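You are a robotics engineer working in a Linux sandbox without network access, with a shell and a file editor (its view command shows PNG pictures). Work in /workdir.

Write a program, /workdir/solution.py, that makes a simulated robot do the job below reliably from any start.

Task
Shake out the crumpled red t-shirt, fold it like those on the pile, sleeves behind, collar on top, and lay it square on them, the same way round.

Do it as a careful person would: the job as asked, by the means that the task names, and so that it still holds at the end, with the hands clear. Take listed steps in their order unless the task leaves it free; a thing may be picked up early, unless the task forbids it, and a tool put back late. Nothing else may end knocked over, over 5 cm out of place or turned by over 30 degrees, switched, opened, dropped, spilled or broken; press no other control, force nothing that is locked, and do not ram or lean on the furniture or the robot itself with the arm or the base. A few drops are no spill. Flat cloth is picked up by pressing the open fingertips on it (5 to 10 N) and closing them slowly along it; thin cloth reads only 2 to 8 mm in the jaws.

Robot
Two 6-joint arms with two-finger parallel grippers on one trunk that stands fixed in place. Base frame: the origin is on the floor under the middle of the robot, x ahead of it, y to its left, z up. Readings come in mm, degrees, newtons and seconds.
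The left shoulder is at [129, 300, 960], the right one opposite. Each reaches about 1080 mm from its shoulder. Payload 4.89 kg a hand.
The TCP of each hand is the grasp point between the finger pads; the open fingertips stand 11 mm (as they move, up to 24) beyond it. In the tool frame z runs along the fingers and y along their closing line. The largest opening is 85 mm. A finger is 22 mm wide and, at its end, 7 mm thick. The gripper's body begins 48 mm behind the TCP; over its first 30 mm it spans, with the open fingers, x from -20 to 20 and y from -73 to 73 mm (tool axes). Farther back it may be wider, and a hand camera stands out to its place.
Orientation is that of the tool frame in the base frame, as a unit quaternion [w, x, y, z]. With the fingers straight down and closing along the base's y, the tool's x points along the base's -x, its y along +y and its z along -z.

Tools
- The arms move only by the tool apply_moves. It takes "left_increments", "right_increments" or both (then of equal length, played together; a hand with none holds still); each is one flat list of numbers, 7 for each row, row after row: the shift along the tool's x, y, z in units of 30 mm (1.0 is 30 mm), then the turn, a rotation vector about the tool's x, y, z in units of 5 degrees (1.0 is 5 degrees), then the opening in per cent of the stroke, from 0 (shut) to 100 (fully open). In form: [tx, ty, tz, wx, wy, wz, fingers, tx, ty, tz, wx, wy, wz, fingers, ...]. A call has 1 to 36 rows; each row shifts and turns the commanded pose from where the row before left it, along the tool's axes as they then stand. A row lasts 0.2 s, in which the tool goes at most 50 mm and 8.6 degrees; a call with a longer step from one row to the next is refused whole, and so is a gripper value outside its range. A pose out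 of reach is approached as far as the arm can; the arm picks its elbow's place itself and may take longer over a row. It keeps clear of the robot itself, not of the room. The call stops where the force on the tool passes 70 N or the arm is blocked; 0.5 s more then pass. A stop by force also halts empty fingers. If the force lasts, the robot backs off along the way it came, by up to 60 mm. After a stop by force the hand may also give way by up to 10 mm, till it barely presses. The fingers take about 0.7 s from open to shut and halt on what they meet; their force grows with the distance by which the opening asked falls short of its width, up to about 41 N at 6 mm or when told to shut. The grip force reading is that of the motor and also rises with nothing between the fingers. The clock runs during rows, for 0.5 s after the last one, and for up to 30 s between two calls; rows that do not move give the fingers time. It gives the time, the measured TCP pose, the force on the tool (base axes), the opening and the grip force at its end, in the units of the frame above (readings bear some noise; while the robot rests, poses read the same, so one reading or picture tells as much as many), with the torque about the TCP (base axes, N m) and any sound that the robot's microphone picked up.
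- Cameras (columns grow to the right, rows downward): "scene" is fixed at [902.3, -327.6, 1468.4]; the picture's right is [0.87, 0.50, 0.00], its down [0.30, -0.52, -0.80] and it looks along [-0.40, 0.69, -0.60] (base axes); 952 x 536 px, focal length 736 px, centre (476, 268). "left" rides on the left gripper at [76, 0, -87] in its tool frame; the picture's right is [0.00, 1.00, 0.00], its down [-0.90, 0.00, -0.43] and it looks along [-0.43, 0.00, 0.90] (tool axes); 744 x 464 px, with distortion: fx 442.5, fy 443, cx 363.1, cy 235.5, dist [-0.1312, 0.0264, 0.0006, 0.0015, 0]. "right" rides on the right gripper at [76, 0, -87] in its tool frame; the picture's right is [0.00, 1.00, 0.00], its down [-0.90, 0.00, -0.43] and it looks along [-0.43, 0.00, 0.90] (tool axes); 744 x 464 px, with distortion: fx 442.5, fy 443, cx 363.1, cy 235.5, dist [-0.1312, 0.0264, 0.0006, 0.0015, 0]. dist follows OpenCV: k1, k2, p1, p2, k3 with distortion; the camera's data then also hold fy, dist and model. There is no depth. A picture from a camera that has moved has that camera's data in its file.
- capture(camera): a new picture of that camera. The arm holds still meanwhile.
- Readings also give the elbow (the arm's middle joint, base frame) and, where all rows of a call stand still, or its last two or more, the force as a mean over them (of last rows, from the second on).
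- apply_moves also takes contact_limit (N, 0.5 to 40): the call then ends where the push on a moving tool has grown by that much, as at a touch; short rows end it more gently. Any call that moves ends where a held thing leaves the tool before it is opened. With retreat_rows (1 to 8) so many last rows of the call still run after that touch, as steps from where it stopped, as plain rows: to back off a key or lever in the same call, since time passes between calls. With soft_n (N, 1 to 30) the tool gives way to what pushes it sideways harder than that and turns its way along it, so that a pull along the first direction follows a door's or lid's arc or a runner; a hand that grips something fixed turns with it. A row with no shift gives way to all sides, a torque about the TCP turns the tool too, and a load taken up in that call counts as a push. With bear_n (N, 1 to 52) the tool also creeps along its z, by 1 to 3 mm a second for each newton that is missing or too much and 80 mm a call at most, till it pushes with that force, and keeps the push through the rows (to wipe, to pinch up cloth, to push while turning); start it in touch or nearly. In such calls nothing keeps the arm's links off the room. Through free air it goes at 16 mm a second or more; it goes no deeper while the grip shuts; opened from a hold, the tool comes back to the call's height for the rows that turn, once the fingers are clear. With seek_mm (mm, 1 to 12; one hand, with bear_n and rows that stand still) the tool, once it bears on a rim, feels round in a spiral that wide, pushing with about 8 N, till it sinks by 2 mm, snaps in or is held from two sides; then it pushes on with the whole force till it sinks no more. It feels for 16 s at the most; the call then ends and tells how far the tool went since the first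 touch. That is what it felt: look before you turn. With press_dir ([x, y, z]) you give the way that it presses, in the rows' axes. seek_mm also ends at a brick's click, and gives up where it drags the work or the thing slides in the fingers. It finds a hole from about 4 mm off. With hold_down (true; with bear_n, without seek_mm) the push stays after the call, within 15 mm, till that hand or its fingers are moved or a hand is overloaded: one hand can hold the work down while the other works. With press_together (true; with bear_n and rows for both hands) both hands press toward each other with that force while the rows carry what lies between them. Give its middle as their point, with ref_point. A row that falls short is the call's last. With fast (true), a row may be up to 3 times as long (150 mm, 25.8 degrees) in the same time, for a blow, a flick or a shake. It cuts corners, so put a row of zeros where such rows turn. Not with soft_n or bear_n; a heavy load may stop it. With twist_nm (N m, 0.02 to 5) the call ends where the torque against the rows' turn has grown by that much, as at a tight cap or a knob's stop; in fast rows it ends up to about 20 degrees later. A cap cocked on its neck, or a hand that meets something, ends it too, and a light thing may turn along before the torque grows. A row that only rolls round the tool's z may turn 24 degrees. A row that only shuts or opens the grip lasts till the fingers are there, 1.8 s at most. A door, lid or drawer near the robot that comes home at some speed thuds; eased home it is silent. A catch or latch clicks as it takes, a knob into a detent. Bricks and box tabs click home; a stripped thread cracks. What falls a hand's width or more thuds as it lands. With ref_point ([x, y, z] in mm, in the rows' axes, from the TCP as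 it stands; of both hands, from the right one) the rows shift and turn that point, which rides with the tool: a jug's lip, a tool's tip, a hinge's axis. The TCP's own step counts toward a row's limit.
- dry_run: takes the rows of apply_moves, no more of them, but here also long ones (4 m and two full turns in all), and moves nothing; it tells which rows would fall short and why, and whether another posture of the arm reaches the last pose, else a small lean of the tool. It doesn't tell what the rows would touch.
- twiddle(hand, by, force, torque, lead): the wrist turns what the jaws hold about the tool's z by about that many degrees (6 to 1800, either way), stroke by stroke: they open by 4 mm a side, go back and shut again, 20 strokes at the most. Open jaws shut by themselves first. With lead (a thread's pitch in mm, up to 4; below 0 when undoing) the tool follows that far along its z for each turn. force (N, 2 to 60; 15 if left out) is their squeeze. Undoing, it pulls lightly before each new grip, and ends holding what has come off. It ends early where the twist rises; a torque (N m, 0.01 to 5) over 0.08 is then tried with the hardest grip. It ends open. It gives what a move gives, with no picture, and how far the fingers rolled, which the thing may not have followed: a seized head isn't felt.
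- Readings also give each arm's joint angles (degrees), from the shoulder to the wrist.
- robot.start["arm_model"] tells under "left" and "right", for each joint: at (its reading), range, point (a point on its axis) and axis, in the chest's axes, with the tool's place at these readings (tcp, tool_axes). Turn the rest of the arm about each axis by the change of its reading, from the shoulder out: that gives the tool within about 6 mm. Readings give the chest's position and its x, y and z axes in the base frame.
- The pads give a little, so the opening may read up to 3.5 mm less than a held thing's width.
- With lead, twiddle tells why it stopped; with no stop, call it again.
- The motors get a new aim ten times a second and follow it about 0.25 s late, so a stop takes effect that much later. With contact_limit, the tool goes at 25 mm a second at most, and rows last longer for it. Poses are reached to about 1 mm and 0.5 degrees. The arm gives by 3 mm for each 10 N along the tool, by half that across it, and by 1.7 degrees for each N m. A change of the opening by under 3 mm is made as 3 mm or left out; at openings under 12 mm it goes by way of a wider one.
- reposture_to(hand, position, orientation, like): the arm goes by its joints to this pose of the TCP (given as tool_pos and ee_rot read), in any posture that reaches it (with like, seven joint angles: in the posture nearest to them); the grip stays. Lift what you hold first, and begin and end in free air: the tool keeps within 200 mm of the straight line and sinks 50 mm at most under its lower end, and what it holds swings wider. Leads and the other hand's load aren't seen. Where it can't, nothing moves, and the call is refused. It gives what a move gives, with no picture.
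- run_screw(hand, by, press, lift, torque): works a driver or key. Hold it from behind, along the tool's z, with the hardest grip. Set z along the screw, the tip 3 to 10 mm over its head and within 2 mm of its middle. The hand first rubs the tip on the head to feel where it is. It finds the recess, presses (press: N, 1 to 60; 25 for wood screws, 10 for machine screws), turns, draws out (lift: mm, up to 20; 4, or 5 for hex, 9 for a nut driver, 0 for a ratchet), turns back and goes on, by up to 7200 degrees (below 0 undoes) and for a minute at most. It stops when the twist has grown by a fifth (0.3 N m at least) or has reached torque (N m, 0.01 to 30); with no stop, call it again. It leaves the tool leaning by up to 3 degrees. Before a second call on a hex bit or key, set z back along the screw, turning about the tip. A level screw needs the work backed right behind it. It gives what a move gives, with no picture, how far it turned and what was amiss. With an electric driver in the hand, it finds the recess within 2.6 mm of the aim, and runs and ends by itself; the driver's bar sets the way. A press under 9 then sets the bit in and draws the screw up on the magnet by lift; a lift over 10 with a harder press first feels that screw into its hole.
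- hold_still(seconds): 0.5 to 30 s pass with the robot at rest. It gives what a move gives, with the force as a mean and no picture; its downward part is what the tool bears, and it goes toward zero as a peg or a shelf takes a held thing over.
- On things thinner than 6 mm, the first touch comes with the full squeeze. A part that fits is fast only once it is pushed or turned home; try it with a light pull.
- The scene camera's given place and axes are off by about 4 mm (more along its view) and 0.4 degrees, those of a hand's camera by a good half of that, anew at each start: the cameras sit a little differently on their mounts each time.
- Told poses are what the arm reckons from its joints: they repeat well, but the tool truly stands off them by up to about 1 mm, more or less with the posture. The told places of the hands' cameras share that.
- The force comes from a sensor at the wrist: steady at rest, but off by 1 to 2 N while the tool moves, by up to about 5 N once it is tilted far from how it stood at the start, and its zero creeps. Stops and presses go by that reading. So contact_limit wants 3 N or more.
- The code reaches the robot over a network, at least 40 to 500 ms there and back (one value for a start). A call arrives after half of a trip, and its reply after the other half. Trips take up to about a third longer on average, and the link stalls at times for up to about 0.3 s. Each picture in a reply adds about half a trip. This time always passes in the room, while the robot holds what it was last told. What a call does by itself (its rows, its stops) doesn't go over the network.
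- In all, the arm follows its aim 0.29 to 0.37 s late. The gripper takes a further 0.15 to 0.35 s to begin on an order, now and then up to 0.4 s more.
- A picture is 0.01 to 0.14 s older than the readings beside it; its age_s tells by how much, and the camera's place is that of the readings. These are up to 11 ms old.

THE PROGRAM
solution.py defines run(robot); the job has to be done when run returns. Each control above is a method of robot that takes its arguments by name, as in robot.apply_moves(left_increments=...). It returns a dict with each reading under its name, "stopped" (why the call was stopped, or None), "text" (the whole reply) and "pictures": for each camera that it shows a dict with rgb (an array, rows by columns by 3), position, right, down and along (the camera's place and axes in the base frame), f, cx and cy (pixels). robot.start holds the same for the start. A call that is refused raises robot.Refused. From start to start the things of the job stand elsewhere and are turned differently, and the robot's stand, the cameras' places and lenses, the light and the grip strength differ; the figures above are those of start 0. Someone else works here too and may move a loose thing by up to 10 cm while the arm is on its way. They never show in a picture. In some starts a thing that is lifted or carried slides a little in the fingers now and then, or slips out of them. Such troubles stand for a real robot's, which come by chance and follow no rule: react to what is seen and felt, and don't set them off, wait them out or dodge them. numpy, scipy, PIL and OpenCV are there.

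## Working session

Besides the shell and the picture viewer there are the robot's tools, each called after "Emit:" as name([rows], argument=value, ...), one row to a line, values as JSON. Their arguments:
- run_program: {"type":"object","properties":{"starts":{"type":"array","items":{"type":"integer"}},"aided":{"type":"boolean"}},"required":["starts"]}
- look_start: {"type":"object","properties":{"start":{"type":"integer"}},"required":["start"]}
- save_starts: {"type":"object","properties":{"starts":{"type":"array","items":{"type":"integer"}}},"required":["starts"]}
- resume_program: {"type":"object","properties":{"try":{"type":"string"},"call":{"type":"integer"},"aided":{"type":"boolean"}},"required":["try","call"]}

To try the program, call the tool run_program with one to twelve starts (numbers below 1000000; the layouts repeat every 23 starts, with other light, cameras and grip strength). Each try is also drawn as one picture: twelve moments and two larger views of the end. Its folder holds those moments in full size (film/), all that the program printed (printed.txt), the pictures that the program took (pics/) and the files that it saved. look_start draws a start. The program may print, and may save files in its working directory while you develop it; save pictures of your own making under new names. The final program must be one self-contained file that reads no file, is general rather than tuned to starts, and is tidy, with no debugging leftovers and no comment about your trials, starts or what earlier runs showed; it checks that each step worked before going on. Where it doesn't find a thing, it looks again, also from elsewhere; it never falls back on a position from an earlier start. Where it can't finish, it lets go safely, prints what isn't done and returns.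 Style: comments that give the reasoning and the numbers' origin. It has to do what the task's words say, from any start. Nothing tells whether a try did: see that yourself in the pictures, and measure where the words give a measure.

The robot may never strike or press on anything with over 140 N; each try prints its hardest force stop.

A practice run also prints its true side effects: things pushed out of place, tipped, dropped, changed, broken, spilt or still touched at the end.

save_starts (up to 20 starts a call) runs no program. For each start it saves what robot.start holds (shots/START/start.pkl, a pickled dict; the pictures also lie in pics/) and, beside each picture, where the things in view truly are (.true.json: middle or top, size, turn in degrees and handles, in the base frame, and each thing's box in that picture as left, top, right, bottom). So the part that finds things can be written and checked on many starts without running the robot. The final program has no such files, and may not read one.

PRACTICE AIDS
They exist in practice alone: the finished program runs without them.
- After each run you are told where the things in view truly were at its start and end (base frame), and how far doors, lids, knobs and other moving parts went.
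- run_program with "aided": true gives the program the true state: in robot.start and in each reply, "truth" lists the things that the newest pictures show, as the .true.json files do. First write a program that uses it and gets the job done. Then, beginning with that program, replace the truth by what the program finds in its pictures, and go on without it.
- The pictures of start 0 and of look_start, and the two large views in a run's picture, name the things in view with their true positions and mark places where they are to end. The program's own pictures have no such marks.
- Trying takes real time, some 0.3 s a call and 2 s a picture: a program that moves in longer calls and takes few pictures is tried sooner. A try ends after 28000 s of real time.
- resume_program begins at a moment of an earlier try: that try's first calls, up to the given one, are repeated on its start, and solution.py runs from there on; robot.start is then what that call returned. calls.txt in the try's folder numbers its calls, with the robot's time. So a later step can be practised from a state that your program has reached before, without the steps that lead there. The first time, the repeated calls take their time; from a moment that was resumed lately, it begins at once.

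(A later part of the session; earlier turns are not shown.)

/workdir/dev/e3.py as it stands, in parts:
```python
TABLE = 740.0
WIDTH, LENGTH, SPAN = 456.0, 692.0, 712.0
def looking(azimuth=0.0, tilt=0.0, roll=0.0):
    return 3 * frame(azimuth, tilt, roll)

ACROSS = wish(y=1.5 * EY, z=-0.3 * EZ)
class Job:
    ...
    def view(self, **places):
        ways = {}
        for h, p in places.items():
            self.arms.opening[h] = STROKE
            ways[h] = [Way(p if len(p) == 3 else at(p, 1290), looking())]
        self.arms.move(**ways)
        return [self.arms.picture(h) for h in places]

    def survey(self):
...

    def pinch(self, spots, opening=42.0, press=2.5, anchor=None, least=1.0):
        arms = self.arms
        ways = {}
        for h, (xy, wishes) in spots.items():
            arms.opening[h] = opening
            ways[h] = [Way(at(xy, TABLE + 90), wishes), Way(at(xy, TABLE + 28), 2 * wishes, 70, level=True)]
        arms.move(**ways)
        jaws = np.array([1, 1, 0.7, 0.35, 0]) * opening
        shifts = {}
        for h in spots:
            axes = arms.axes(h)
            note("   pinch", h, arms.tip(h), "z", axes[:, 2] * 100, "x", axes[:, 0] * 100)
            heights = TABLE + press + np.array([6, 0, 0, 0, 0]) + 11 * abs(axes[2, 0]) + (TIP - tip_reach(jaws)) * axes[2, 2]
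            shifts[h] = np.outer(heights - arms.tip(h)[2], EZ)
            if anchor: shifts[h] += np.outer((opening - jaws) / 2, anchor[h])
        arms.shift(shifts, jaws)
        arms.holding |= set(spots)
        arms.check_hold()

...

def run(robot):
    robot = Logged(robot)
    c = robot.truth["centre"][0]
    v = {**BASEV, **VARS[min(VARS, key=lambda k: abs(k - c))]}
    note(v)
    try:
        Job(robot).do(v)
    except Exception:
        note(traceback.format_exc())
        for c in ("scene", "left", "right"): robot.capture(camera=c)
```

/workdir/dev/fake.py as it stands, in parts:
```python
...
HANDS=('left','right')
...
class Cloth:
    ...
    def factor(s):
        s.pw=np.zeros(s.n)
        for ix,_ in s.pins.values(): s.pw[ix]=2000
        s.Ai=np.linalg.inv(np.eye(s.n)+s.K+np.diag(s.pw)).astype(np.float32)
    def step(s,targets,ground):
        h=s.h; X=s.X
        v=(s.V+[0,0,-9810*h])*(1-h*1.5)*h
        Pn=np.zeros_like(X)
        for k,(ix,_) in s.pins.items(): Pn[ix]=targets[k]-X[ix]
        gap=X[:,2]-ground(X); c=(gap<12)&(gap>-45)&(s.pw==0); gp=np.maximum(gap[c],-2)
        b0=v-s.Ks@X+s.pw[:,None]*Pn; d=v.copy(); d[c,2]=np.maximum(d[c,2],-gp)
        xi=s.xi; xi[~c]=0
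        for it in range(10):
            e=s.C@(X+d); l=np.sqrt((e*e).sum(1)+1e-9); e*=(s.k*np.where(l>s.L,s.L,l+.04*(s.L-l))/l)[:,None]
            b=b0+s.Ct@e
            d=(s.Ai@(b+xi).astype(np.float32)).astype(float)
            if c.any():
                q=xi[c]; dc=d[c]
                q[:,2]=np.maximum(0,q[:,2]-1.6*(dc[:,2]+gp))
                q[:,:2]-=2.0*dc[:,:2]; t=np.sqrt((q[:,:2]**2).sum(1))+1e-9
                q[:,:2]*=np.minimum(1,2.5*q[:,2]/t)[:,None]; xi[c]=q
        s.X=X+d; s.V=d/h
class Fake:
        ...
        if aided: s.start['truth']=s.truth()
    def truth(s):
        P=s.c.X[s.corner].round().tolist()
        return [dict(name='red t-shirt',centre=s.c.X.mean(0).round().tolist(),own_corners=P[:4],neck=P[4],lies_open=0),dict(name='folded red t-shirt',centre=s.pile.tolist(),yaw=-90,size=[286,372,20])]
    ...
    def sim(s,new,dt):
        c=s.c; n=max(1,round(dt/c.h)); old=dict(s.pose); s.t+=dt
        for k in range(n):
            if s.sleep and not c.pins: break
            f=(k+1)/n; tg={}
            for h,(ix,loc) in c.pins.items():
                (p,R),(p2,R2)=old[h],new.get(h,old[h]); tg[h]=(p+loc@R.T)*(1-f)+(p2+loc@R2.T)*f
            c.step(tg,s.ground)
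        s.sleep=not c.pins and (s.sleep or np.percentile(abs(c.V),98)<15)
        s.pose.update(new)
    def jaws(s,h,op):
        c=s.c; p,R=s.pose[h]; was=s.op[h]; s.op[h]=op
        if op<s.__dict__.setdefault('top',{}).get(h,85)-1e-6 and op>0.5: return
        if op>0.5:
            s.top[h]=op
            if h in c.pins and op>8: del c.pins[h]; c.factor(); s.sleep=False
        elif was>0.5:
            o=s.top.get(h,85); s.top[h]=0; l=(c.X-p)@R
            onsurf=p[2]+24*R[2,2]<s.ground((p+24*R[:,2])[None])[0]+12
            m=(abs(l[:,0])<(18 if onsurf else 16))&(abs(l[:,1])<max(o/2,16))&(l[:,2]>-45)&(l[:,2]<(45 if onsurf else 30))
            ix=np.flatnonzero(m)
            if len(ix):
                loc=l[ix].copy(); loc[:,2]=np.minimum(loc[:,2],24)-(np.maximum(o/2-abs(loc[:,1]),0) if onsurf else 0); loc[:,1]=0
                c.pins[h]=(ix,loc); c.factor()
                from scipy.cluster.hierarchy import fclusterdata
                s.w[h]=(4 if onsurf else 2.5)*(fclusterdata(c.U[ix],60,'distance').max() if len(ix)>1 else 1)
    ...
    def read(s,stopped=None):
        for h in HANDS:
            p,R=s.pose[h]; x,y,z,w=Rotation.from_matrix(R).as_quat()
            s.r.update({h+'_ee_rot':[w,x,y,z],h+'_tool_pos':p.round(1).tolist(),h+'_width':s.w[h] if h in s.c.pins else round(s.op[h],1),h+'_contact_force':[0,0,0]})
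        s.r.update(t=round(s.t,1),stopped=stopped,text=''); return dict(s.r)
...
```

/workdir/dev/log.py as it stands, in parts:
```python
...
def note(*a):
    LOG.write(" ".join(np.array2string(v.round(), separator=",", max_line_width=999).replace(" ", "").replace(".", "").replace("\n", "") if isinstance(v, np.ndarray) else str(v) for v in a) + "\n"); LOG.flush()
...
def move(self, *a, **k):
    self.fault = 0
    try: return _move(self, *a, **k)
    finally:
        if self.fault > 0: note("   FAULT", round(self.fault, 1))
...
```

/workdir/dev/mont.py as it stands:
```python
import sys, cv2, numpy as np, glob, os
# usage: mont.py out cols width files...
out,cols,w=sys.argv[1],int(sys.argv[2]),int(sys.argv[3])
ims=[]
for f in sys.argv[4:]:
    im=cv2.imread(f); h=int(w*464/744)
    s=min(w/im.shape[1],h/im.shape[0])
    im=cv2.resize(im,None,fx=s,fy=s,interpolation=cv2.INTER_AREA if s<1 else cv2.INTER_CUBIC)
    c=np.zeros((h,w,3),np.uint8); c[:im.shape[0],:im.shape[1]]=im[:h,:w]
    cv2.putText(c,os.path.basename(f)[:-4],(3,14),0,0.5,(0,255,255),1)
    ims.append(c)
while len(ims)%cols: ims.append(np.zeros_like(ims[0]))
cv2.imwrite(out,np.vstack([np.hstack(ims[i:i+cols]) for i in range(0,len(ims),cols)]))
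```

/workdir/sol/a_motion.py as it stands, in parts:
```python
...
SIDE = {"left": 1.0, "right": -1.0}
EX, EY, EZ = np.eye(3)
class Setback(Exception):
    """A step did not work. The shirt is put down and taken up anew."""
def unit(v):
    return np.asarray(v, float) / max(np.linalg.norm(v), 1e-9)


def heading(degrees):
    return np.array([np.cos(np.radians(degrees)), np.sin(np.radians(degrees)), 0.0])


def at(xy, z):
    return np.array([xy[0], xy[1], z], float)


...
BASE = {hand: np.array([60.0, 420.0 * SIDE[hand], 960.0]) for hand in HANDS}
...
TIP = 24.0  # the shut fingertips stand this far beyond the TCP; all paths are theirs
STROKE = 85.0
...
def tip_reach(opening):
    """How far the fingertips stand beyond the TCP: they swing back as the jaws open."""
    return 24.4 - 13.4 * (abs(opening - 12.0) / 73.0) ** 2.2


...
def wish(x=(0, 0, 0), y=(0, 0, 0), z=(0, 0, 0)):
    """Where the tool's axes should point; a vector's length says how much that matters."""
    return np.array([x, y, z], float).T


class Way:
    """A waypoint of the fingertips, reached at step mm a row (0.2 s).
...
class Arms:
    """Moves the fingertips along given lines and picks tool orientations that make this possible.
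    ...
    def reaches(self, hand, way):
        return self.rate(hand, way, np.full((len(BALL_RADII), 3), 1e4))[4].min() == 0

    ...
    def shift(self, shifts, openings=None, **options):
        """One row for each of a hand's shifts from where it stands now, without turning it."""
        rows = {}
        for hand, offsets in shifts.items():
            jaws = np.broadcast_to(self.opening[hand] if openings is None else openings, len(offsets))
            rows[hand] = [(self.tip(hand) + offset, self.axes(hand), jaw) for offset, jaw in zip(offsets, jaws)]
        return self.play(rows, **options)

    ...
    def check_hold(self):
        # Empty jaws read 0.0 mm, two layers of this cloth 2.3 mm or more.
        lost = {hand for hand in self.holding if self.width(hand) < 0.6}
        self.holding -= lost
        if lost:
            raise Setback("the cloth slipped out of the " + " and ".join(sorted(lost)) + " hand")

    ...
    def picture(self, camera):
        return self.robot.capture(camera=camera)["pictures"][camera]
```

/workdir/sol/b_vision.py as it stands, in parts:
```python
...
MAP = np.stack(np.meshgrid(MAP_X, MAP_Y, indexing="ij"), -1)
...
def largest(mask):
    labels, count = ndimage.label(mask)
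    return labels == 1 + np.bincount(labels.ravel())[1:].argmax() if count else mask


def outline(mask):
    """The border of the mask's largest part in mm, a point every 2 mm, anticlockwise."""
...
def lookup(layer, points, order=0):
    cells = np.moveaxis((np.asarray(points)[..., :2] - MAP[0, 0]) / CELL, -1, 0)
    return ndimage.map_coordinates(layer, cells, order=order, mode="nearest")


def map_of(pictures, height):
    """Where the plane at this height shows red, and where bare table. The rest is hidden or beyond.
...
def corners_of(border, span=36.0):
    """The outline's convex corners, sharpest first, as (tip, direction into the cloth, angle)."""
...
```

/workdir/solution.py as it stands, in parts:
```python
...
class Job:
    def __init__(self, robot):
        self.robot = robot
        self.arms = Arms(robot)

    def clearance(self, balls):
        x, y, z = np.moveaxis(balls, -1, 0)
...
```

View /workdir/out/a.png

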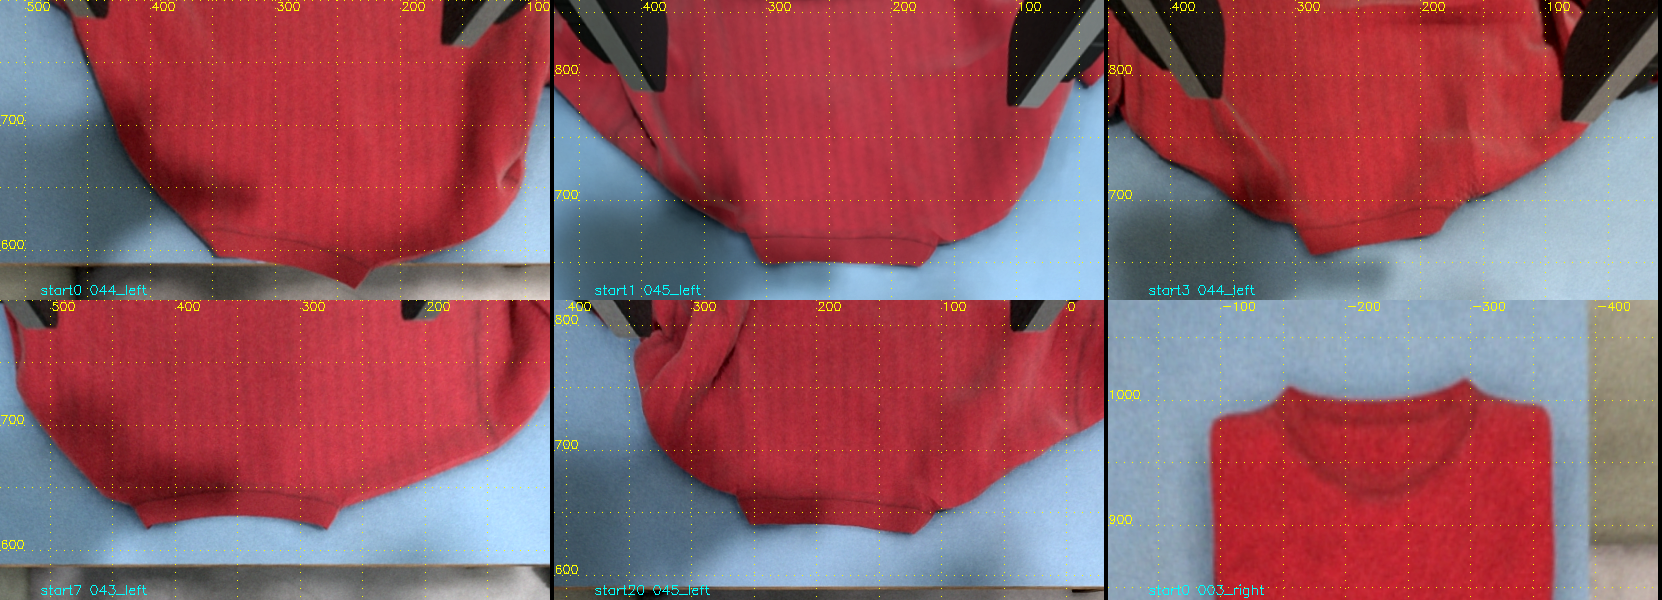

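```bash
cd /workdir; echo '[[0,0],[228,0],[228,436],[277,409],[352,545],[207,625],[85,671],[72,690],[40,683],[0,680]]' > dev/half.json
python3 - <<'E'
src=open('dev/e3.py').read()
head=src[:src.index("    def pinch(")]
body='''    def pinch(self, spots, opening=42.0, press=2.5, bear=None):
        arms = self.arms
        ways = {}
        for h, (xy, wishes) in spots.items():
            arms.opening[h] = opening
            ways[h] = [Way(at(xy, TABLE + 90), wishes), Way(at(xy, TABLE + 28), 2 * wishes, 70, level=True)]
        arms.move(**ways)
        jaws = np.array([1, 1, 0.7, 0.35, 0]) * opening
        shifts = {}
        for h in spots:
            axes = arms.axes(h)
            note("   pinch", h, arms.tip(h), "z", axes[:, 2] * 100, "x", axes[:, 0] * 100)
            heights = TABLE + press + np.array([6, 0, 0, 0, 0]) + 11 * abs(axes[2, 0]) + (TIP - tip_reach(jaws)) * axes[2, 2]
            shifts[h] = np.outer(heights - arms.tip(h)[2], EZ)
        arms.shift(shifts, jaws)
        arms.holding |= set(spots)
        arms.check_hold()

    def let_go(self, hands, opening=40.0):
        arms = self.arms
        arms.holding -= set(hands)
        shifts = {}
        for h in hands:
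            back = -arms.axes(h)[:, 2]
            lift = EZ * abs(arms.axes(h)[2, 1]) * opening / 2
            shifts[h] = [lift / 2, lift, lift + 0.1 * EZ, lift + 25 * back + 3 * EZ, lift + 60 * back + 20 * EZ]
        arms.shift(shifts, [opening / 2] + [opening] * 4)

    def shake(self, hands, way=-90 * EZ, times=2):
        self.arms.shift({h: [way, way, 0 * way, 0 * way] * times for h in hands})

    def carry(self, path, middle, span, wishes=ACROSS, rise=0.0, **options):
        """path rows: x, z, step"""
        return self.arms.move(**{h: [Way((p[0], middle + SIDE[h] * span / 2, p[1] + SIDE[h] * rise / 2), wishes + (p[3] if len(p) > 3 else 0), p[2]) for p in path] for h in HANDS}, **options)

    def tighten(self, longest):
        arms = self.arms
        line = arms.tip("left") - arms.tip("right")
        more = unit(line) * (longest - np.linalg.norm(line)) / 2
        arms.shift({h: np.outer(np.arange(1, 21) / 20, SIDE[h] * more) for h in HANDS}, contact_limit=4)
        span = np.linalg.norm(arms.tip("left") - arms.tip("right"))
        note("taut", span)
        return span - 12

    def truth(self):
        t = self.robot.truth
        return np.array(t["own_corners"], float), np.array(t["neck"], float)

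    def hang(self):
        arms = self.arms
        arms.opening["right"] = STROKE
        side = Way((470, -80, 1250), looking(35, 70, -90))
        arms.move(left=[Way(arms.tip("left") + [-20, 0, 150], step=70), Way((790, 220, 1620), step=100)], right=[Way(arms.tip("right")), side])
        self.shake(["left"])

    def take_low(self, depth):
        arms = self.arms
        target = arms.tip("left") - depth * EZ
        way = unit(at(target - BASE["right"], 0))
        w = wish(z=3 * way, x=-2 * EZ)
        arms.move(right=[Way(target - 200 * way, w), Way(target + 25 * way, w, 60)])
        arms.shift({"right": [EZ * 0.1, EZ * 0.2]}, [30, 0])
        arms.holding.add("right")
        arms.check_hold()
        return np.linalg.norm(arms.tip("left") - arms.tip("right"))

    def spread(self, span):
        arms = self.arms
        mid = 380 - span / 2
        self.carry([(700, 1380, 80)], mid, span)
        self.shake(HANDS, -70 * EZ)
        self.carry([(625, 1260, 70), (640, 1190, 45), (1020, 810, 45)], mid, span)
        self.let_go(["right"], 50)
        return self.view(right=(620, 20, 1230))

    def cloth(self, pictures, height=TABLE + 3):
        red, bare = map_of(pictures, height)
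        return largest(red & (MAP[..., 1] > self.pile[1] + 160) & (MAP[..., 0] > self.front - 40))

    def do(self, v):
        arms = self.arms
        self.survey()
        oc, _ = self.truth(); c = np.array(self.robot.truth["centre"])
        inward = heading(np.degrees(np.arctan2(*(c - oc[0])[1::-1])) + 51)
        def corner(h, p, inward):
            close = np.cross(EZ, inward)
            close *= np.sign(close @ np.cross(EZ, at(p, 0) - BASE[h]))
            return p[:2], wish(y=close, z=-0.5 * EZ)
        self.pinch({"left": corner("left", oc[0] + 18 * inward, inward)})
        self.hang()
        span = self.take_low(v["depth"]) - 15
        for attempt in range(2):
            border = outline(self.cloth(self.spread(span)))
            oc, _ = self.truth()
            cs = corners_of(border)
            tip, inward, angle = min(cs, key=lambda c: np.linalg.norm(c[0] - oc[1, :2]))
            note("B", tip, angle, oc[1], "dist", np.linalg.norm(tip - arms.tip("left")[:2]))
            if np.linalg.norm(tip - oc[1, :2]) < 30:
                break
            tip, inward, angle = min([c for c in cs if c[0][0] > 600], key=lambda c: c[0][0])
            self.pinch({"right": corner("right", at(tip + 32 * inward, 0), at(inward, 0))})
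            span = np.linalg.norm(arms.tip("left") - arms.tip("right"))
        else:
            return
        self.pinch({"right": corner("right", at(tip + v["bin"] * inward, 0), at(inward, 0))}, v["bop"])
        # hem hold
        mid = min(self.pile[1] + 420, 200)
        arms.move(**{h: [Way(arms.tip(h) + [0, 0, 120], step=70), Way((750, mid + SIDE[h] * 180, 1500), ACROSS, 90)] for h in HANDS})
        span = self.tighten(470)
        self.carry([(750, 1500, 40)], mid, span)
        self.shake(HANDS, v["shake"])
        down, s = TABLE + LENGTH - 20, v["step"]
        self.carry([(635, down + 60, 60), (635, down + 50, 60), (1005, down - 320, s)], mid, span)
        self.let_go(["right"])
        pictures = self.view(right=(580, mid - 40, 1080))
        cloth = self.cloth(pictures)
        near = MAP[cloth]
        neck = near[near[:, 0] < near[:, 0].min() + 45].mean(0)
        border = outline(cloth)
        i = np.where(border[:, 0] < neck[0] + 110, abs(np.linalg.norm(border - neck, axis=1) - v["neck"]) + 1e3 * (border[:, 1] < neck[1]), 1e4).argmin()
        along = unit(border[(i + 10) % len(border)] - border[i - 10])
        inward = np.cross(EZ, at(along, 0))
        note("neck", neck, self.truth()[1], "edge", border[i], inward * 100)
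        p = at(border[i], 0) + v["sin"] * inward
        self.pinch({"right": (p[:2], wish(x=at(along, 0) * 1.2, z=-0.5 * EZ))})
        # side hold
        span, mid = 560, self.pile[1] + 545
        side = wish(z=-0.3 * EZ)
        arms.move(left=[Way(arms.tip("left") + [-40, 40, 60], side, 70), Way((740, mid + span / 2, 1440), side, 90)],
                  right=[Way(arms.tip("right") + [20, -20, 140], side, 70), Way((740, mid - span / 2, 1350), side, 90)])
        span = self.tighten(700)
        rise = v["rise"]
        span = np.sqrt(span ** 2 - rise ** 2)
        self.carry([(740, 1400, 40)], mid, span, side, rise)
        self.shake(HANDS, v["shake"])
        arms.picture("scene")
        down = TABLE + 495
        self.carry([(v["x3"], down + 60, 60), (v["x3"], down + 50, 60), (1015, down + 50 + v["x3"] - 1015, s)], mid, span, side, rise)
        self.let_go(HANDS)
        pictures = self.view(left=(670, mid + 170, 1270), right=(660, mid - 230, 1200))
        cloth = self.cloth(pictures)
        oc, neck = self.truth()
        border = outline(cloth)
        tip, inward, angle = max(corners_of(border), key=lambda c: (c[0][1] - c[0][0]) - 200 * (c[2] > 125))
        i = np.linalg.norm(border - tip, axis=1).argmin()
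        seam = border[(i + np.arange(15, 150)) % len(border)]
        vx, vy, x0, y0 = cv2.fitLine(seam.astype(np.float32), cv2.DIST_HUBER, 0, 0.01, 0.01).ravel()
        up = np.array([vx, vy]) * -np.sign(vy)
        across = np.array([-up[1], up[0]])
        origin = np.array([x0, y0]) + across * (WIDTH / 2 - 143)
        run = np.arange(-400, 700, 2.0)
        inside = run[lookup(cloth, origin + np.outer(run, up))]
        note("side", tip, angle, oc[1], "up", up * 100, "length", inside[-1] - inside[0], "wobble", abs((seam - [x0, y0]) @ across).max())
        if np.linalg.norm(tip - oc[1, :2]) > 60 or not 560 < inside[-1] - inside[0] < 720:
            raise Setback("side")
        p2, p1 = origin + (inside[0] + v["jin"]) * up, origin + (inside[-1] - v["jin"]) * up
        w = wish(x=1.5 * at(up, 0), z=-EZ)
        self.pinch({"left": (p2, w), "right": (p1, w)}, v["jop"], v["press"])
        # side fold
        span = np.linalg.norm(p2 - p1) + v["jt"]
        mid = self.pile[1] + 143 + 20 + 42 + v["jin"] + span / 2
        ridge = v["jop"] / 2
        line = wish(x=-1.5 * EY, z=-0.3 * EZ)
        near = 630.0
        turn, fall = 286 - ridge + v["extra"], 143 + 352 - ridge
        x0 = near + 286 - (352 - 143)
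        arms.move(**{h: [Way(arms.tip(h) + [20, 0, 130], line, 45), Way((800, mid + SIDE[h] * span / 2, TABLE + fall + 110), line, 70)] for h in HANDS})
        self.shake(HANDS, -45 * EZ, 1)
        arms.picture("scene")
        lean = wish(z=2 * unit(1.3 * EX - EZ))
        self.carry([(x0 - 10, TABLE + fall + 50, 40), (x0 - 10, TABLE + fall + 45, 40), (x0 - 10, TABLE + fall + 40, 40), (near + 286, TABLE + turn, s), (near + 286, TABLE + turn, s), (near + 286, TABLE + turn, s),
                    (near + ridge + 45, TABLE + 55, s, lean), (near + ridge, TABLE + 18, 25, lean)], mid, span, line)
        self.let_go(HANDS, 30)
        pictures = self.view(left=(650, mid + 130, 1270), right=(640, mid - 290, 1150))
        cloth = self.cloth(pictures, TABLE + 6)
        oc, neck = self.truth()
        cells = MAP[cloth]
        ys = np.arange(cells[:, 1].min() + 80, cells[:, 1].max() - 30, 20.0)
        edges = np.array([[f(cells[abs(cells[:, 1] - y) < 1.5, 0]) for f in (np.min, np.max)] for y in ys])
        note("strip", cells.min(0), cells.max(0), edges.T)
        centre = edges.mean(1)
        slope, off = np.polyfit(ys, centre, 1)
        down = unit([slope, 1.0]); across = np.array([down[1], -down[0]])
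        top = (cells @ down).min()
        length = np.percentile(cells @ down, 99.5) - top
        origin = np.array([off, 0.0])
        middle = origin + down * (top + v["half"] - origin @ down)
        run = np.arange(-220, 220, 2.0)
        inside = run[lookup(cloth, middle + np.outer(run, across))]
        note("length", length, "width", inside[-1] - inside[0], "middle", middle)
        pr, pl = middle + (inside[0] + v["hin"]) * across, middle + (inside[-1] - v["hin"]) * across
        w = wish(x=-1.5 * at(across, 0), z=-EZ)
        self.pinch({"left": (pl, w), "right": (pr, w)}, v["hop"], v["hpress"])
        # half fold
        span = np.linalg.norm(pl - pr) + 3
        ridge = v["hop"] / 2
        drop = v["half"] - ridge
        py, top = self.pile[1], 781.0
        far = self.pile[0] + 180
        def pose(c, a, step, extra=wish(z=-0.3 * EZ)):
            return {h: Way(np.array(c) + SIDE[h] * span / 2 * heading(a), wish(x=-1.5 * heading(a)) + extra, step) for h in HANDS}
        def go(poses):
            arms.move(**{h: [p[h] for p in poses] for h in HANDS})
        c = (pl + pr) / 2
        high = top + drop + 45
        a0 = np.degrees(np.arctan2(across[1], across[0]))
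        go([pose(at(c, 860), a0, 40), pose(at(c - [0, 50], high), a0 + 10, 55)])
        arms.picture("scene")
        reach = far
        while reach > far - 90 and not arms.reaches("left", Way((reach, py + span / 2, top + drop + 10))): reach -= 4
        skew = min(far - reach, 35)
        x = reach + skew
        a = 90 + np.degrees(np.arcsin(skew / (span / 2)))
        note("touch", x, a)
        go([pose((820, (c[1] + py) / 2, high), 50, 60), pose((x - 60, py, high), 90, 60), pose((x, py, top + drop + 20), a, 30), pose((x, py, top + drop + 10), a, 10), pose((x, py, top + drop - 5), a, 8)])
        arms.picture("scene")
        end = far - 5 - v["half"] + ridge + 5
        lean = wish(z=2 * unit(1.5 * EX - EZ))
        go([pose((x - 70, py, top + drop - 75), 90, s * 0.7), pose((end + 50, py, top + 62), 90, s, lean), pose((end, py, top + 22), 90, 25, lean)])
        arms.picture("scene")
        self.let_go(HANDS, 30)
        self.view(left=(620, py + 420, 1200), right=(700, py, 1150))
        arms.picture("scene")

BASEV = dict(depth=660, shake=-80 * EZ, step=45, bin=32, bop=42, neck=112, sin=12, rise=90, x3=625, jin=24, jop=42, press=2.5, jt=4, extra=5, half=362, hin=24, hop=46, hpress=3.0)
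VARS = {758: {}, 773: dict(shake=-70 * EX, bop=50, neck=130, rise=60, jop=50, press=1.5, hop=60, hpress=1.5, depth=680),
        760: dict(step=34, bin=38, sin=18, rise=120, jin=30, extra=-5, hin=18, hop=54, hpress=4.5, depth=640),
        799: dict(neck=150, rise=50, x3=600, jop=36, press=1.5, extra=12, hop=40, hpress=1.5),
        789: dict(shake=-70 * EX, bin=36, bop=48, neck=100, sin=16, rise=110, jin=18, jt=10, hin=30, hop=66, hpress=3.0, depth=680),
        743: dict(step=55, jop=56, jin=28, press=2.0, hop=52, hpress=2.0)}
'''
tail=src[src.index("\ndef run("):]
open('dev/e4.py','w').write(head+body+tail)
E
cat sol/a_motion.py sol/b_vision.py dev/log.py dev/e4.py > solution.py; nproc
for s in 0 7 20; do (OPENBLAS_NUM_THREADS=1 python3 dev/fake.py $s > out/f$s.txt 2>&1 &) ; done; sleep 100; tail -n 30 out/f0.txt out/f7.txt out/f20.txt; grep -v "^\[\|pic " out/f0/log.txt
```

```text
2
==> out/f0.txt <==
start 0: t=76 real=55 x [-177.  284.] y [194. 880.] neck [177. 211. -27.]

==> out/f7.txt <==
start 7: t=54 real=42 x [-35. 214.] y [141. 514.] neck [ 19. 171. -27.]

==> out/f20.txt <==
start 20: t=54 real=44 x [-263.  173.] y [173. 779.] neck [-168.  206.  -27.]
{'depth': 660, 'shake': array([ -0.,  -0., -80.]), 'step': 55, 'bin': 32, 'bop': 42, 'neck': 112, 'sin': 12, 'rise': 90, 'x3': 625, 'jin': 28, 'jop': 56, 'press': 2.0, 'jt': 4, 'extra': 5, 'half': 362, 'hin': 24, 'hop': 52, 'hpress': 2.0}
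room 592.0 1288.0 798.0 [846,-233] [662,-376] [1018,-90]
   pinch left [862,186,768] z [0,-0,-100] x [-81,-59,-0]
B [827,90] 94.7782817116141 [825,92,742] dist 348.43776078527037
   pinch right [859,88,768] z [34,1,-94] x [-94,-4,-34]
taut 382.0016929221639
neck [693,144] [672,162,742] edge [714,254] [75,-66,0]
   pinch right [723,246,768] z [12,12,-98] x [-69,-70,-17]
taut 620.3962868591277
side [859,616] 125.91165068128129 [981,561,742] up [-16,-99] length 642.0 wobble 6.5096179471585565
Traceback (most recent call last):
  File "solution.py", line 683, in run
    Job(robot).do(v)
    ~~~~~~~~~~~~~^^^
  File "solution.py", line 600, in do
    raise Setback("side")
Setback: side
```

```bash
cd /workdir; cat out/f0/log.txt | cut -c1-150 | tail -32; grep -v "^\[\|pic " out/f7/log.txt; grep -v "^\[\|pic " out/f20/log.txt; python3 dev/mont.py out/a.png 6 320 $(ls out/f0/v*.png | tail -18) $(ls out/f0/0*.png | tail -6)
```

```text
[21 t=44.4 r=37 n=8] shake L [732,373,1516] 4 [0,0,0] R [730,-4,1512] 4 [0,0,0] 
[22 t=47.8 r=41 n=13] carry L [993,373,1113] 4 [0,0,0] R [9870e+02,-1000e+00,1107e+03] 4 [0,0,0] 
[23 t=49.6 r=42 n=5] let_go L [993,373,1113] 4 [0,0,0] R [942,-8,1170] 40.0 [0,0,0] 
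[24 t=51.4 r=43 n=5] view L [993,373,1113] 4 [0,0,0] R [580,147,1104] 85.0 [0,0,0] 
  25 pic right [[1000,381,1136],[1058,299,742],[864,-150,782],[826,394,742]] [672,162,742] 0 None [0]
neck [693,144] [672,162,742] edge [714,254] [75,-66,0]
[26 t=53.6 r=44 n=5] pinch L [993,373,1113] 4 [0,0,0] R [720,243,792] 42.0 [0,0,0] 
   pinch right [723,246,768] z [12,12,-98] x [-69,-70,-17]
[27 t=55.4 r=45 n=5] pinch L [993,373,1113] 4 [0,0,0] R [720,243,768] 4 [0,0,0] 
[28 t=59.0 r=47 n=14]  L [725,588,1458] 4 [0,0,0] R [727,24,1368] 4 [0,0,0] 
[29 t=61.4 r=48 n=20] tighten L [725,614,1463] 4 [0,0,0] R [727,-3,1364] 4 [0,0,0] touch
taut 620.3962868591277
[30 t=62.4 r=49 n=1] carry L [725,609,1463] 4 [0,0,0] R [727,3,1373] 4 [0,0,0] 
[31 t=64.8 r=50 n=8] shake L [725,609,1463] 4 [0,0,0] R [727,3,1373] 4 [0,0,0] 
  32 pic scene [[725,619,1487],[754,616,1032],[730,57,915],[733,138,1158]] [746,-29,1283] 0 None [0]
[33 t=70.1 r=53 n=20] carry L [1003,610,961] 4 [0,0,0] R [1001,5,868] 4 [0,0,0] 
[34 t=71.9 r=54 n=5] let_go L [974,604,1033] 40.0 [0,0,0] R [966,-11,934] 40.0 [0,0,0] 
[35 t=73.7 r=54 n=5] view L [670,482,1294] 85.0 [0,0,0] R [658,79,1224] 85.0 [0,0,0] 
  36 pic left [[1105,641,742],[981,561,742],[674,54,742],[903,135,742]] [1028,-22,742] 0 None [0]
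  37 pic right [[1105,641,742],[981,561,742],[674,54,742],[903,135,742]] [1028,-22,742] 0 None [0]
side [859,616] 125.91165068128129 [981,561,742] up [-16,-99] length 642.0 wobble 6.5096179471585565
Traceback (most recent call last):
  File "solution.py", line 683, in run
    Job(robot).do(v)
    ~~~~~~~~~~~~~^^^
  File "solution.py", line 600, in do
    raise Setback("side")
Setback: side

  38 pic scene [[1105,641,742],[981,561,742],[674,54,742],[903,135,742]] [1028,-22,742] 0 None [0]
  39 pic left [[1105,641,742],[981,561,742],[674,54,742],[903,135,742]] [1028,-22,742] 0 None [0]
  40 pic right [[1105,641,742],[981,561,742],[674,54,742],[903,135,742]] [1028,-22,742] 0 None [0]
{'depth': 640, 'shake': array([ -0.,  -0., -80.]), 'step': 34, 'bin': 38, 'bop': 42, 'neck': 112, 'sin': 18, 'rise': 120, 'x3': 625, 'jin': 30, 'jop': 42, 'press': 2.5, 'jt': 4, 'extra': -5, 'half': 362, 'hin': 18, 'hop': 54, 'hpress': 4.5}
room 592.0 1288.0 898.0 [848,-133] [664,-276] [1018,10]
   pinch left [853,198,768] z [0,-0,-100] x [-97,-25,-0]
B [1126,29] 98.4152521678889 [1064,54,742] dist 366.58173983408903
   pinch right [979,58,768] z [37,34,-87] x [-64,-58,-50]
B [858,97] 143.25815194966498 [901,17,775] dist 325.4779926997013
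   pinch right [823,53,768] z [0,0,-100] x [-100,10,-0]
{'depth': 660, 'shake': array([ -0.,  -0., -80.]), 'step': 55, 'bin': 32, 'bop': 42, 'neck': 112, 'sin': 12, 'rise': 90, 'x3': 625, 'jin': 28, 'jop': 56, 'press': 2.0, 'jt': 4, 'extra': 5, 'half': 362, 'hin': 24, 'hop': 52, 'hpress': 2.0}
room 592.0 1288.0 698.0 [846,-334] [662,-478] [1018,-190]
   pinch left [840,24,768] z [0,-0,-100] x [-84,-55,-0]
B [679,44] 95.05085362256119 [804,104,742] dist 478.49022987977634
   pinch right [709,32,768] z [0,0,-100] x [-95,30,-0]
B [740,446] 136.68143462269353 [719,410,742] dist 287.96201819222233
   pinch right [641,-107,768] z [0,0,-100] x [-88,-47,-0]
```

View /workdir/out/a.png

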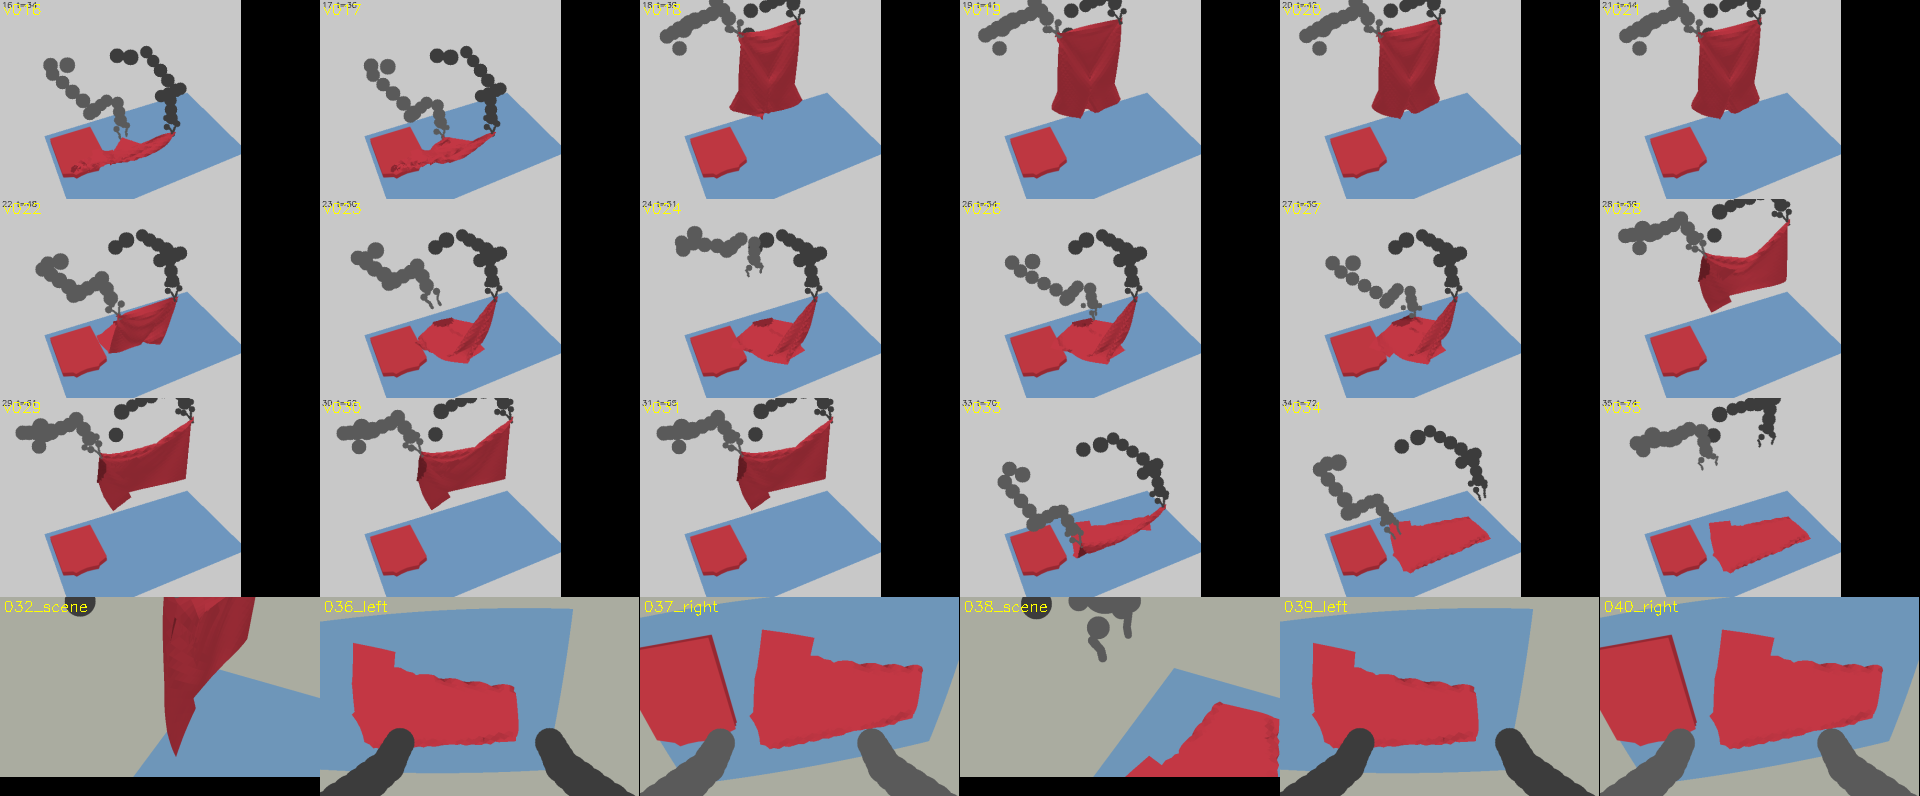

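```bash
cd /workdir; sed -i 's/(1-h\*1.5)\*h/(1-h*3.0)*h/' dev/fake.py
python3 - <<'E'
s=open('dev/e4.py').read()
s=s.replace('''self.carry([(v["x3"], down + 60, 60), (v["x3"], down + 50, 60), (1015, down + 50 + v["x3"] - 1015, s)], mid, span, side, rise)''',
'''self.carry([(v["x3"], down + 50, 50), (v["x3"], down + 40, 50), (v["x3"], down + 30, 50), (1015, down - 350, s)], mid, span, side, rise)''')
s=s.replace("x3=625","x3=570").replace("x3=600","x3=540")
s=s.replace('''        if np.linalg.norm(tip - oc[1, :2]) > 60 or not 560''','''        if not 520''')
open('dev/e4.py','w').write(s)
f=open('dev/fake.py').read()
# air grasps catch only the upper part of the shirt, as on the real cloth
f=f.replace("            ix=np.flatnonzero(m)\n","            ix=np.flatnonzero(m)\n            if not onsurf and len(ix): ix=ix[np.linalg.norm(c.U[ix]-c.U[ix[c.U[ix,0].argmin()]],axis=1)<70]\n")
open('dev/fake.py','w').write(f)
E
cat sol/a_motion.py sol/b_vision.py dev/log.py dev/e4.py > solution.py
cat > dev/ff.sh <<'E'
#!/bin/bash
# usage: ff.sh "starts" options...
S=$1; shift
echo $S | tr ' ' '\n' | xargs -P2 -I{} sh -c "OPENBLAS_NUM_THREADS=1 python3 dev/fake.py {} $* > out/f{}.txt 2>&1"
for s in $S; do echo "== $s"; cat out/f$s.txt; grep -v "^\[\|pic \|^{" out/f$s/log.txt | cut -c1-260; done
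E
chmod +x dev/ff.sh; dev/ff.sh "0 7 20 5"
```

```text
== 0
start 0: t=75 real=37 x [-81. 241.] y [175. 656.] neck [-29. 211. -27.]
room 592.0 1288.0 798.0 [846,-233] [662,-376] [1018,-90]
   pinch left [862,186,768] z [0,-0,-100] x [-81,-59,-0]
B [814,105] 122.59541939482911 [810,102,742] dist 344.06783433589106
   pinch right [843,92,768] z [31,-15,-94] x [-84,42,-34]
taut 365.501685288551
neck [914,41] [892,-3,742] edge [913,153] [93,-38,0]
   pinch right [924,148,768] z [33,37,-87] x [-58,-65,-50]
taut 573.8698650104791
side [950,421] 129.65298800592447 [903,292,742] up [18,-98] length 338.0 wobble 27.199514555344447
Traceback (most recent call last):
  File "solution.py", line 683, in run
    Job(robot).do(v)
    ~~~~~~~~~~~~~^^^
  File "solution.py", line 600, in do
    raise Setback("side")
Setback: side

== 7
  WARN call 33 right reach [1015.  138.  825.] j=[ 21.  96.   0.  60.   8. -34.] slack=-3 gap=413
  WARN call 34 right reach [1015.  138.  829.] j=[ 21.  96.   0.  60.   8. -34.] slack=-2 gap=412
start 7: t=78 real=39 x [-65. 248.] y [227. 719.] neck [ -6. 249. -26.]
room 592.0 1288.0 898.0 [848,-133] [664,-276] [1018,10]
   pinch left [853,198,768] z [0,-0,-100] x [-97,-25,-0]
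B [719,76] 93.28128764612521 [718,75,742] dist 427.4847527284138
   pinch right [757,77,768] z [0,0,-100] x [-100,3,-0]
taut 382.07743811485506
neck [784,56] [900,-34,781] edge [827,160] [96,-28,0]
   pinch right [844,155,768] z [14,31,-94] x [-38,-86,-34]
taut 573.7120693935593
   FAULT 3.5
side [973,583] 104.17221399891822 [925,380,742] up [-5,-100] length 414.0 wobble 25.85068762631542
Traceback (most recent call last):
  File "solution.py", line 683, in run
    Job(robot).do(v)
    ~~~~~~~~~~~~~^^^
  File "solution.py", line 600, in do
    raise Setback("side")
Setback: side

== 20
start 20: t=54 real=29 x [-273.  198.] y [153. 799.] neck [-161.  184.  -27.]
room 592.0 1288.0 698.0 [846,-334] [662,-478] [1018,-190]
   pinch left [840,24,768] z [0,-0,-100] x [-84,-55,-0]
B [663,66] 95.14856638017689 [797,90,742] dist 475.12738416393495
   pinch right [691,50,768] z [0,0,-100] x [-86,51,-0]
B [655,463] 104.99759575043578 [650,433,742] dist 374.1398907722323
   pinch right [653,-138,768] z [0,0,-100] x [-21,-98,-0]
== 5
start 5: t=54 real=29 x [-314.  126.] y [ 73. 763.] neck [-205.  105.  -11.]
room 592.0 1288.0 748.0 [894,-284] [710,-428] [1070,-140]
   pinch left [866,98,768] z [0,-0,-100] x [-96,-27,-0]
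B [658,47] 93.21138192090955 [797,99,742] dist 491.56741654054434
   pinch right [688,34,768] z [0,0,-100] x [-91,41,-0]
B [733,481] 133.97505324444774 [727,415,742] dist 304.2105546290004
   pinch right [651,-92,768] z [0,0,-100] x [-40,-92,-0]
```

```bash
cd /workdir; sed -i 's/(1-h\*3.0)\*h/(1-h*1.5)*h/' dev/fake.py
python3 - <<'E'
s=open('dev/e4.py').read()
a=s.index("        reach = far\n"); b=s.index("        end = far - 5")
s=s[:a]+'''        x = far + 10
        while x > far - 120 and not arms.reaches("left", Way((x, py + span / 2, top + drop - 50))): x -= 4
        throw = (far + v["beyond"] - x) * v["gain"]
        note("touch", x, throw)
        go([pose((800, (c[1] + py) / 2, high), 50, 60), pose((x - throw - 40, py, high), 90, 60), pose((x, py, top + drop + 22), 90, 40)])
        arms.shift({h: [-throw * EX * k for k in (0.2, 0.4, 0.6, 0.8, 1, 1, 1)] for h in HANDS})
        arms.picture("scene")
        arms.shift({h: [[throw / 2, 0, 0], [throw, 0, -3], [throw, 0, -18], [throw - 2, 0, -80], [throw - 6, 0, -95]] for h in HANDS})
        arms.picture("scene")
'''+s[b:]
s=s.replace('''go([pose((x - 70, py, top + drop - 75), 90, s * 0.7), pose((end + 50''','''go([pose((end + 50''')
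s=s.replace("hop=46, hpress=3.0)","hop=46, hpress=3.0, beyond=25, gain=1.0)")
s=s.replace("743: dict(step=55,","743: dict(step=55, gain=1.2,")
s=s.replace('''        pictures = self.view(left=(670, mid + 170, 1270)''','''        self.ideal(3, mid)
        pictures = self.view(left=(670, mid + 170, 1270)''')
s=s.replace('''        pictures = self.view(left=(650, mid + 130, 1270)''','''        self.ideal(4, mid)
        pictures = self.view(left=(650, mid + 130, 1270)''')
s=s.replace('''        pictures = self.view(right=(580, mid - 40, 1080))''','''        self.ideal(2, mid)
        pictures = self.view(right=(580, mid - 40, 1080))''')
s=s.replace('''        self.let_go(["right"], 50)
''','''        self.let_go(["right"], 50)
        self.ideal(1, mid)
''')
s=s.replace("        self.arms = Arms(robot)\n","        self.arms = Arms(robot)\n        self.ideal = getattr(robot.robot, 'ideal', lambda *a: 0)\n")
s=s.replace("(1015, down - 350, s)","(x3, down - 350, s)").replace("        down = TABLE + 495\n","""        down = TABLE + 495
        x3 = 1015
        while not arms.reaches("right", Way((x3 + 6, mid - span / 2, down - 350 - rise / 2))): x3 -= 5
""")
open('dev/e4.py','w').write(s)
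f=open('dev/fake.py').read()
f=f.replace("    def truth(s):\n",'''    def ideal(s,stage,mid):
        c=s.c; u,v=c.U.T; c.V[:]=0; z=np.full(c.n,742.)
        tip=s.pose['left'][0]+24*s.pose['left'][1][:,2]
        if stage==1:
            d=np.array([-.572,.821]); n=np.array([.821,.572]); q=c.U-[215,15]
            c.X=np.c_[tip[0]-np.where(q@n<0,-q@n*.75,q@n*.3),tip[1]-q@d*.9,z]
        if stage==2:
            x=640+690-v; c.X=np.c_[np.minimum(x,1000),mid+u*.93,z+np.maximum(x-1000,0)*np.clip((u+228)/456,0,1)]
        if stage==3: c.X=np.c_[np.minimum(960+u,1040),mid+325-v,z]
        if stage==4: c.X=np.c_[773+np.where(abs(u)>143,np.sign(u)*286-u,u),mid+325-v,z+3*(abs(u)<143)]
        s.frozen=True
    def truth(s):
''')
f=f.replace("            if s.sleep and not c.pins: break\n","            if s.sleep and not c.pins or getattr(s,'frozen',0): break\n")
f=f.replace("                c.pins[h]=(ix,loc); c.factor()\n","                c.pins[h]=(ix,loc); c.factor(); s.frozen=False\n")
open('dev/fake.py','w').write(f)
E
cat sol/a_motion.py sol/b_vision.py dev/log.py dev/e4.py > solution.py; dev/ff.sh "0 7 20 5"
```

```text
== 0
  WARN call 39 left tip [817. 608. 738.] j=[ 24.  53.  70.   0.  -0. -65.] slack=147 gap=395
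  WARN call 52 left reach [1024. -117. 1139.] j=[ -20.   81.    0.   80.    9. -103.] slack=-6 gap=127
  WARN call 55 left reach [1024. -117. 1136.] j=[ -20.   81.    0.   80.    9. -103.] slack=-6 gap=127
start 0: t=119 real=58 x [-190.  114.] y [-150.  149.] neck [56. 11. 12.]
room 592.0 1288.0 798.0 [846,-233] [662,-376] [1018,-90]
   pinch left [862,186,768] z [0,-0,-100] x [-81,-59,-0]
B [742,163] 104.44353125428806 [741,163,742] dist 352.2871291065182
   pinch right [774,157,768] z [17,-2,-98] x [-98,10,-17]
taut 365.5017254502448
neck [668,187] [650,187,742] edge [673,298] [93,-38,0]
   pinch right [684,294,768] z [8,16,-98] x [-43,-88,-17]
taut 607.0125073496495
side [733,634] 94.59860404578887 [732,637,742] up [0,-100] length 648.0 wobble 1.0116718809538556e-05
   pinch left [817,608,768] z [0,0,-100] x [-2,-100,-0]
   pinch right [817,16,768] z [0,0,-100] x [-0,-100,-0]
strip [632,-66] [912,622] [[638,634,636,636,636,636,636,636,634,636,634,638,634,640,632,640,632,640,632,640,632,640,632,640,632,638,634,638,634],[908,910,908,908,908,908,908,908,910,906,910,906,912,906,912,906,912,904,912,904,912,906,912,906,912,906,912,908,91
length 686.0088127205686 width 276.0 middle [772,296]
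   pinch left [886,296,768] z [0,-0,-100] x [-100,2,-0]
   pinch right [658,296,768] z [17,2,-98] x [-98,-9,-17]
touch 1024.0 32.4
   FAULT 7.3
== 7
start 7: t=125 real=61 x [-186.  116.] y [-155.  161.] neck [-6. -5. 12.]
room 592.0 1288.0 898.0 [848,-133] [664,-276] [1018,10]
   pinch left [853,198,768] z [0,-0,-100] x [-97,-25,-0]
B [743,163] 104.415717709262 [741,163,742] dist 352.03559544925326
   pinch right [780,156,768] z [17,-2,-98] x [-98,11,-17]
taut 365.4774049835115
neck [668,200] [650,200,742] edge [673,313] [91,-40,0]
   pinch right [689,305,768] z [15,31,-94] x [-41,-84,-34]
taut 600.444322418453
side [733,735] 94.58929598755837 [732,737,742] up [-0,-100] length 648.0 wobble 1.0116719743026054e-05
   pinch left [817,707,768] z [0,0,-100] x [-3,-100,-0]
   pinch right [817,119,768] z [3,17,-98] x [-16,-97,-17]
strip [630,34] [912,724] [[638,634,636,636,636,636,636,636,634,638,634,638,634,638,632,640,632,640,632,640,632,640,632,640,632,638,634,638,634],[908,908,908,908,908,908,910,908,910,908,910,906,912,906,912,906,912,906,912,906,912,904,912,906,912,906,912,906,910
length 686.0041833529034 width 276.0 middle [772,396]
   pinch left [892,396,768] z [0,-0,-100] x [-100,3,-0]
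   pinch right [652,396,768] z [46,20,-87] x [-79,-35,-50]
touch 1038.0 15.0
== 20
  WARN call 39 right tip [817. -87. 738.] j=[ 14.  59.  57.   0.  -0. -77.] slack=99 gap=404
  WARN call 52 left reach [ 960. -218. 1139.] j=[ -26.   81.    0.   80.    9. -103.] slack=-6 gap=157
  WARN call 55 left reach [ 960. -218. 1136.] j=[ -26.   81.    0.   80.    9. -103.] slack=-6 gap=157
start 20: t=118 real=60 x [-192.  143.] y [-170.  151.] neck [131.  -2.  12.]
room 592.0 1288.0 698.0 [846,-334] [662,-478] [1018,-190]
   pinch left [840,24,768] z [0,-0,-100] x [-84,-55,-0]
B [742,162] 104.41792174602173 [741,163,742] dist 352.78472538831295
   pinch right [774,157,768] z [17,-2,-98] x [-98,10,-17]
taut 365.4921834509224
neck [668,86] [650,86,742] edge [673,197] [93,-37,0]
   pinch right [684,193,768] z [0,0,-100] x [-39,-92,-0]
taut 600.3658352827009
side [734,535] 94.60894071391505 [732,536,742] up [0,-100] length 650.0 wobble 1.0116719007504869e-05
   pinch left [817,507,768] z [3,17,-98] x [-14,-97,-17]
   pinch right [817,-87,768] z [0,0,-100] x [2,-100,-0]
strip [630,-166] [912,524] [[638,634,638,636,636,636,636,636,634,636,634,638,634,638,632,640,632,640,630,640,632,640,632,640,634,638,634,638,634],[906,910,908,910,908,908,908,908,910,908,910,906,912,906,912,906,912,906,912,904,912,906,912,906,912,906,910,906,9
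length 686.0003965899439 width 276.0 middle [772,196]
   pinch left [886,196,768] z [0,-0,-100] x [-100,0,-0]
   pinch right [658,196,768] z [17,0,-98] x [-98,-1,-17]
touch 960.0 109.2
   FAULT 7.0
== 5
  WARN call 49 left tip [886. 246. 737.] j=[-3. 62. 52.  0. -0.  2.] slack=82 gap=64
  WARN call 52 left reach [ 992. -169. 1135.] j=[ -23.   81.    0.   80.    9. -103.] slack=-4 gap=153
  WARN call 55 left reach [ 992. -169. 1132.] j=[ -23.   82.    0.   80.    9. -103.] slack=-4 gap=153
start 5: t=121 real=62 x [-188.  147.] y [-177.  155.] neck [137.  -5.  12.]
room 592.0 1288.0 748.0 [894,-284] [710,-428] [1070,-140]
   pinch left [866,98,768] z [0,-0,-100] x [-96,-27,-0]
B [741,162] 102.8957173067071 [741,163,742] dist 353.7234913843222
   pinch right [773,156,768] z [17,-2,-98] x [-98,10,-17]
taut 365.47241689391416
neck [668,136] [650,136,742] edge [679,265] [92,-39,0]
   pinch right [690,260,768] z [8,15,-98] x [-46,-87,-17]
taut 600.4183767170869
side [734,585] 95.29387589683401 [732,586,742] up [0,-100] length 650.0 wobble 1.0116719099613051e-05
   pinch left [817,561,768] z [1,17,-98] x [-8,-98,-17]
   pinch right [817,-41,768] z [0,0,-100] x [-6,-100,-0]
strip [632,-116] [912,574] [[638,634,636,636,636,636,636,636,634,638,634,638,632,638,632,640,632,640,632,640,632,640,632,640,634,638,634,638,634],[908,910,908,910,908,908,910,908,910,908,910,906,912,906,912,904,912,906,912,906,912,904,912,906,912,906,910,908,9
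length 686.0015794632221 width 276.0 middle [772,246]
   pinch left [886,246,768] z [0,-0,-100] x [-100,8,-0]
   pinch right [658,246,768] z [17,1,-98] x [-98,-5,-17]
touch 992.0 107.0
   FAULT 5.2
```

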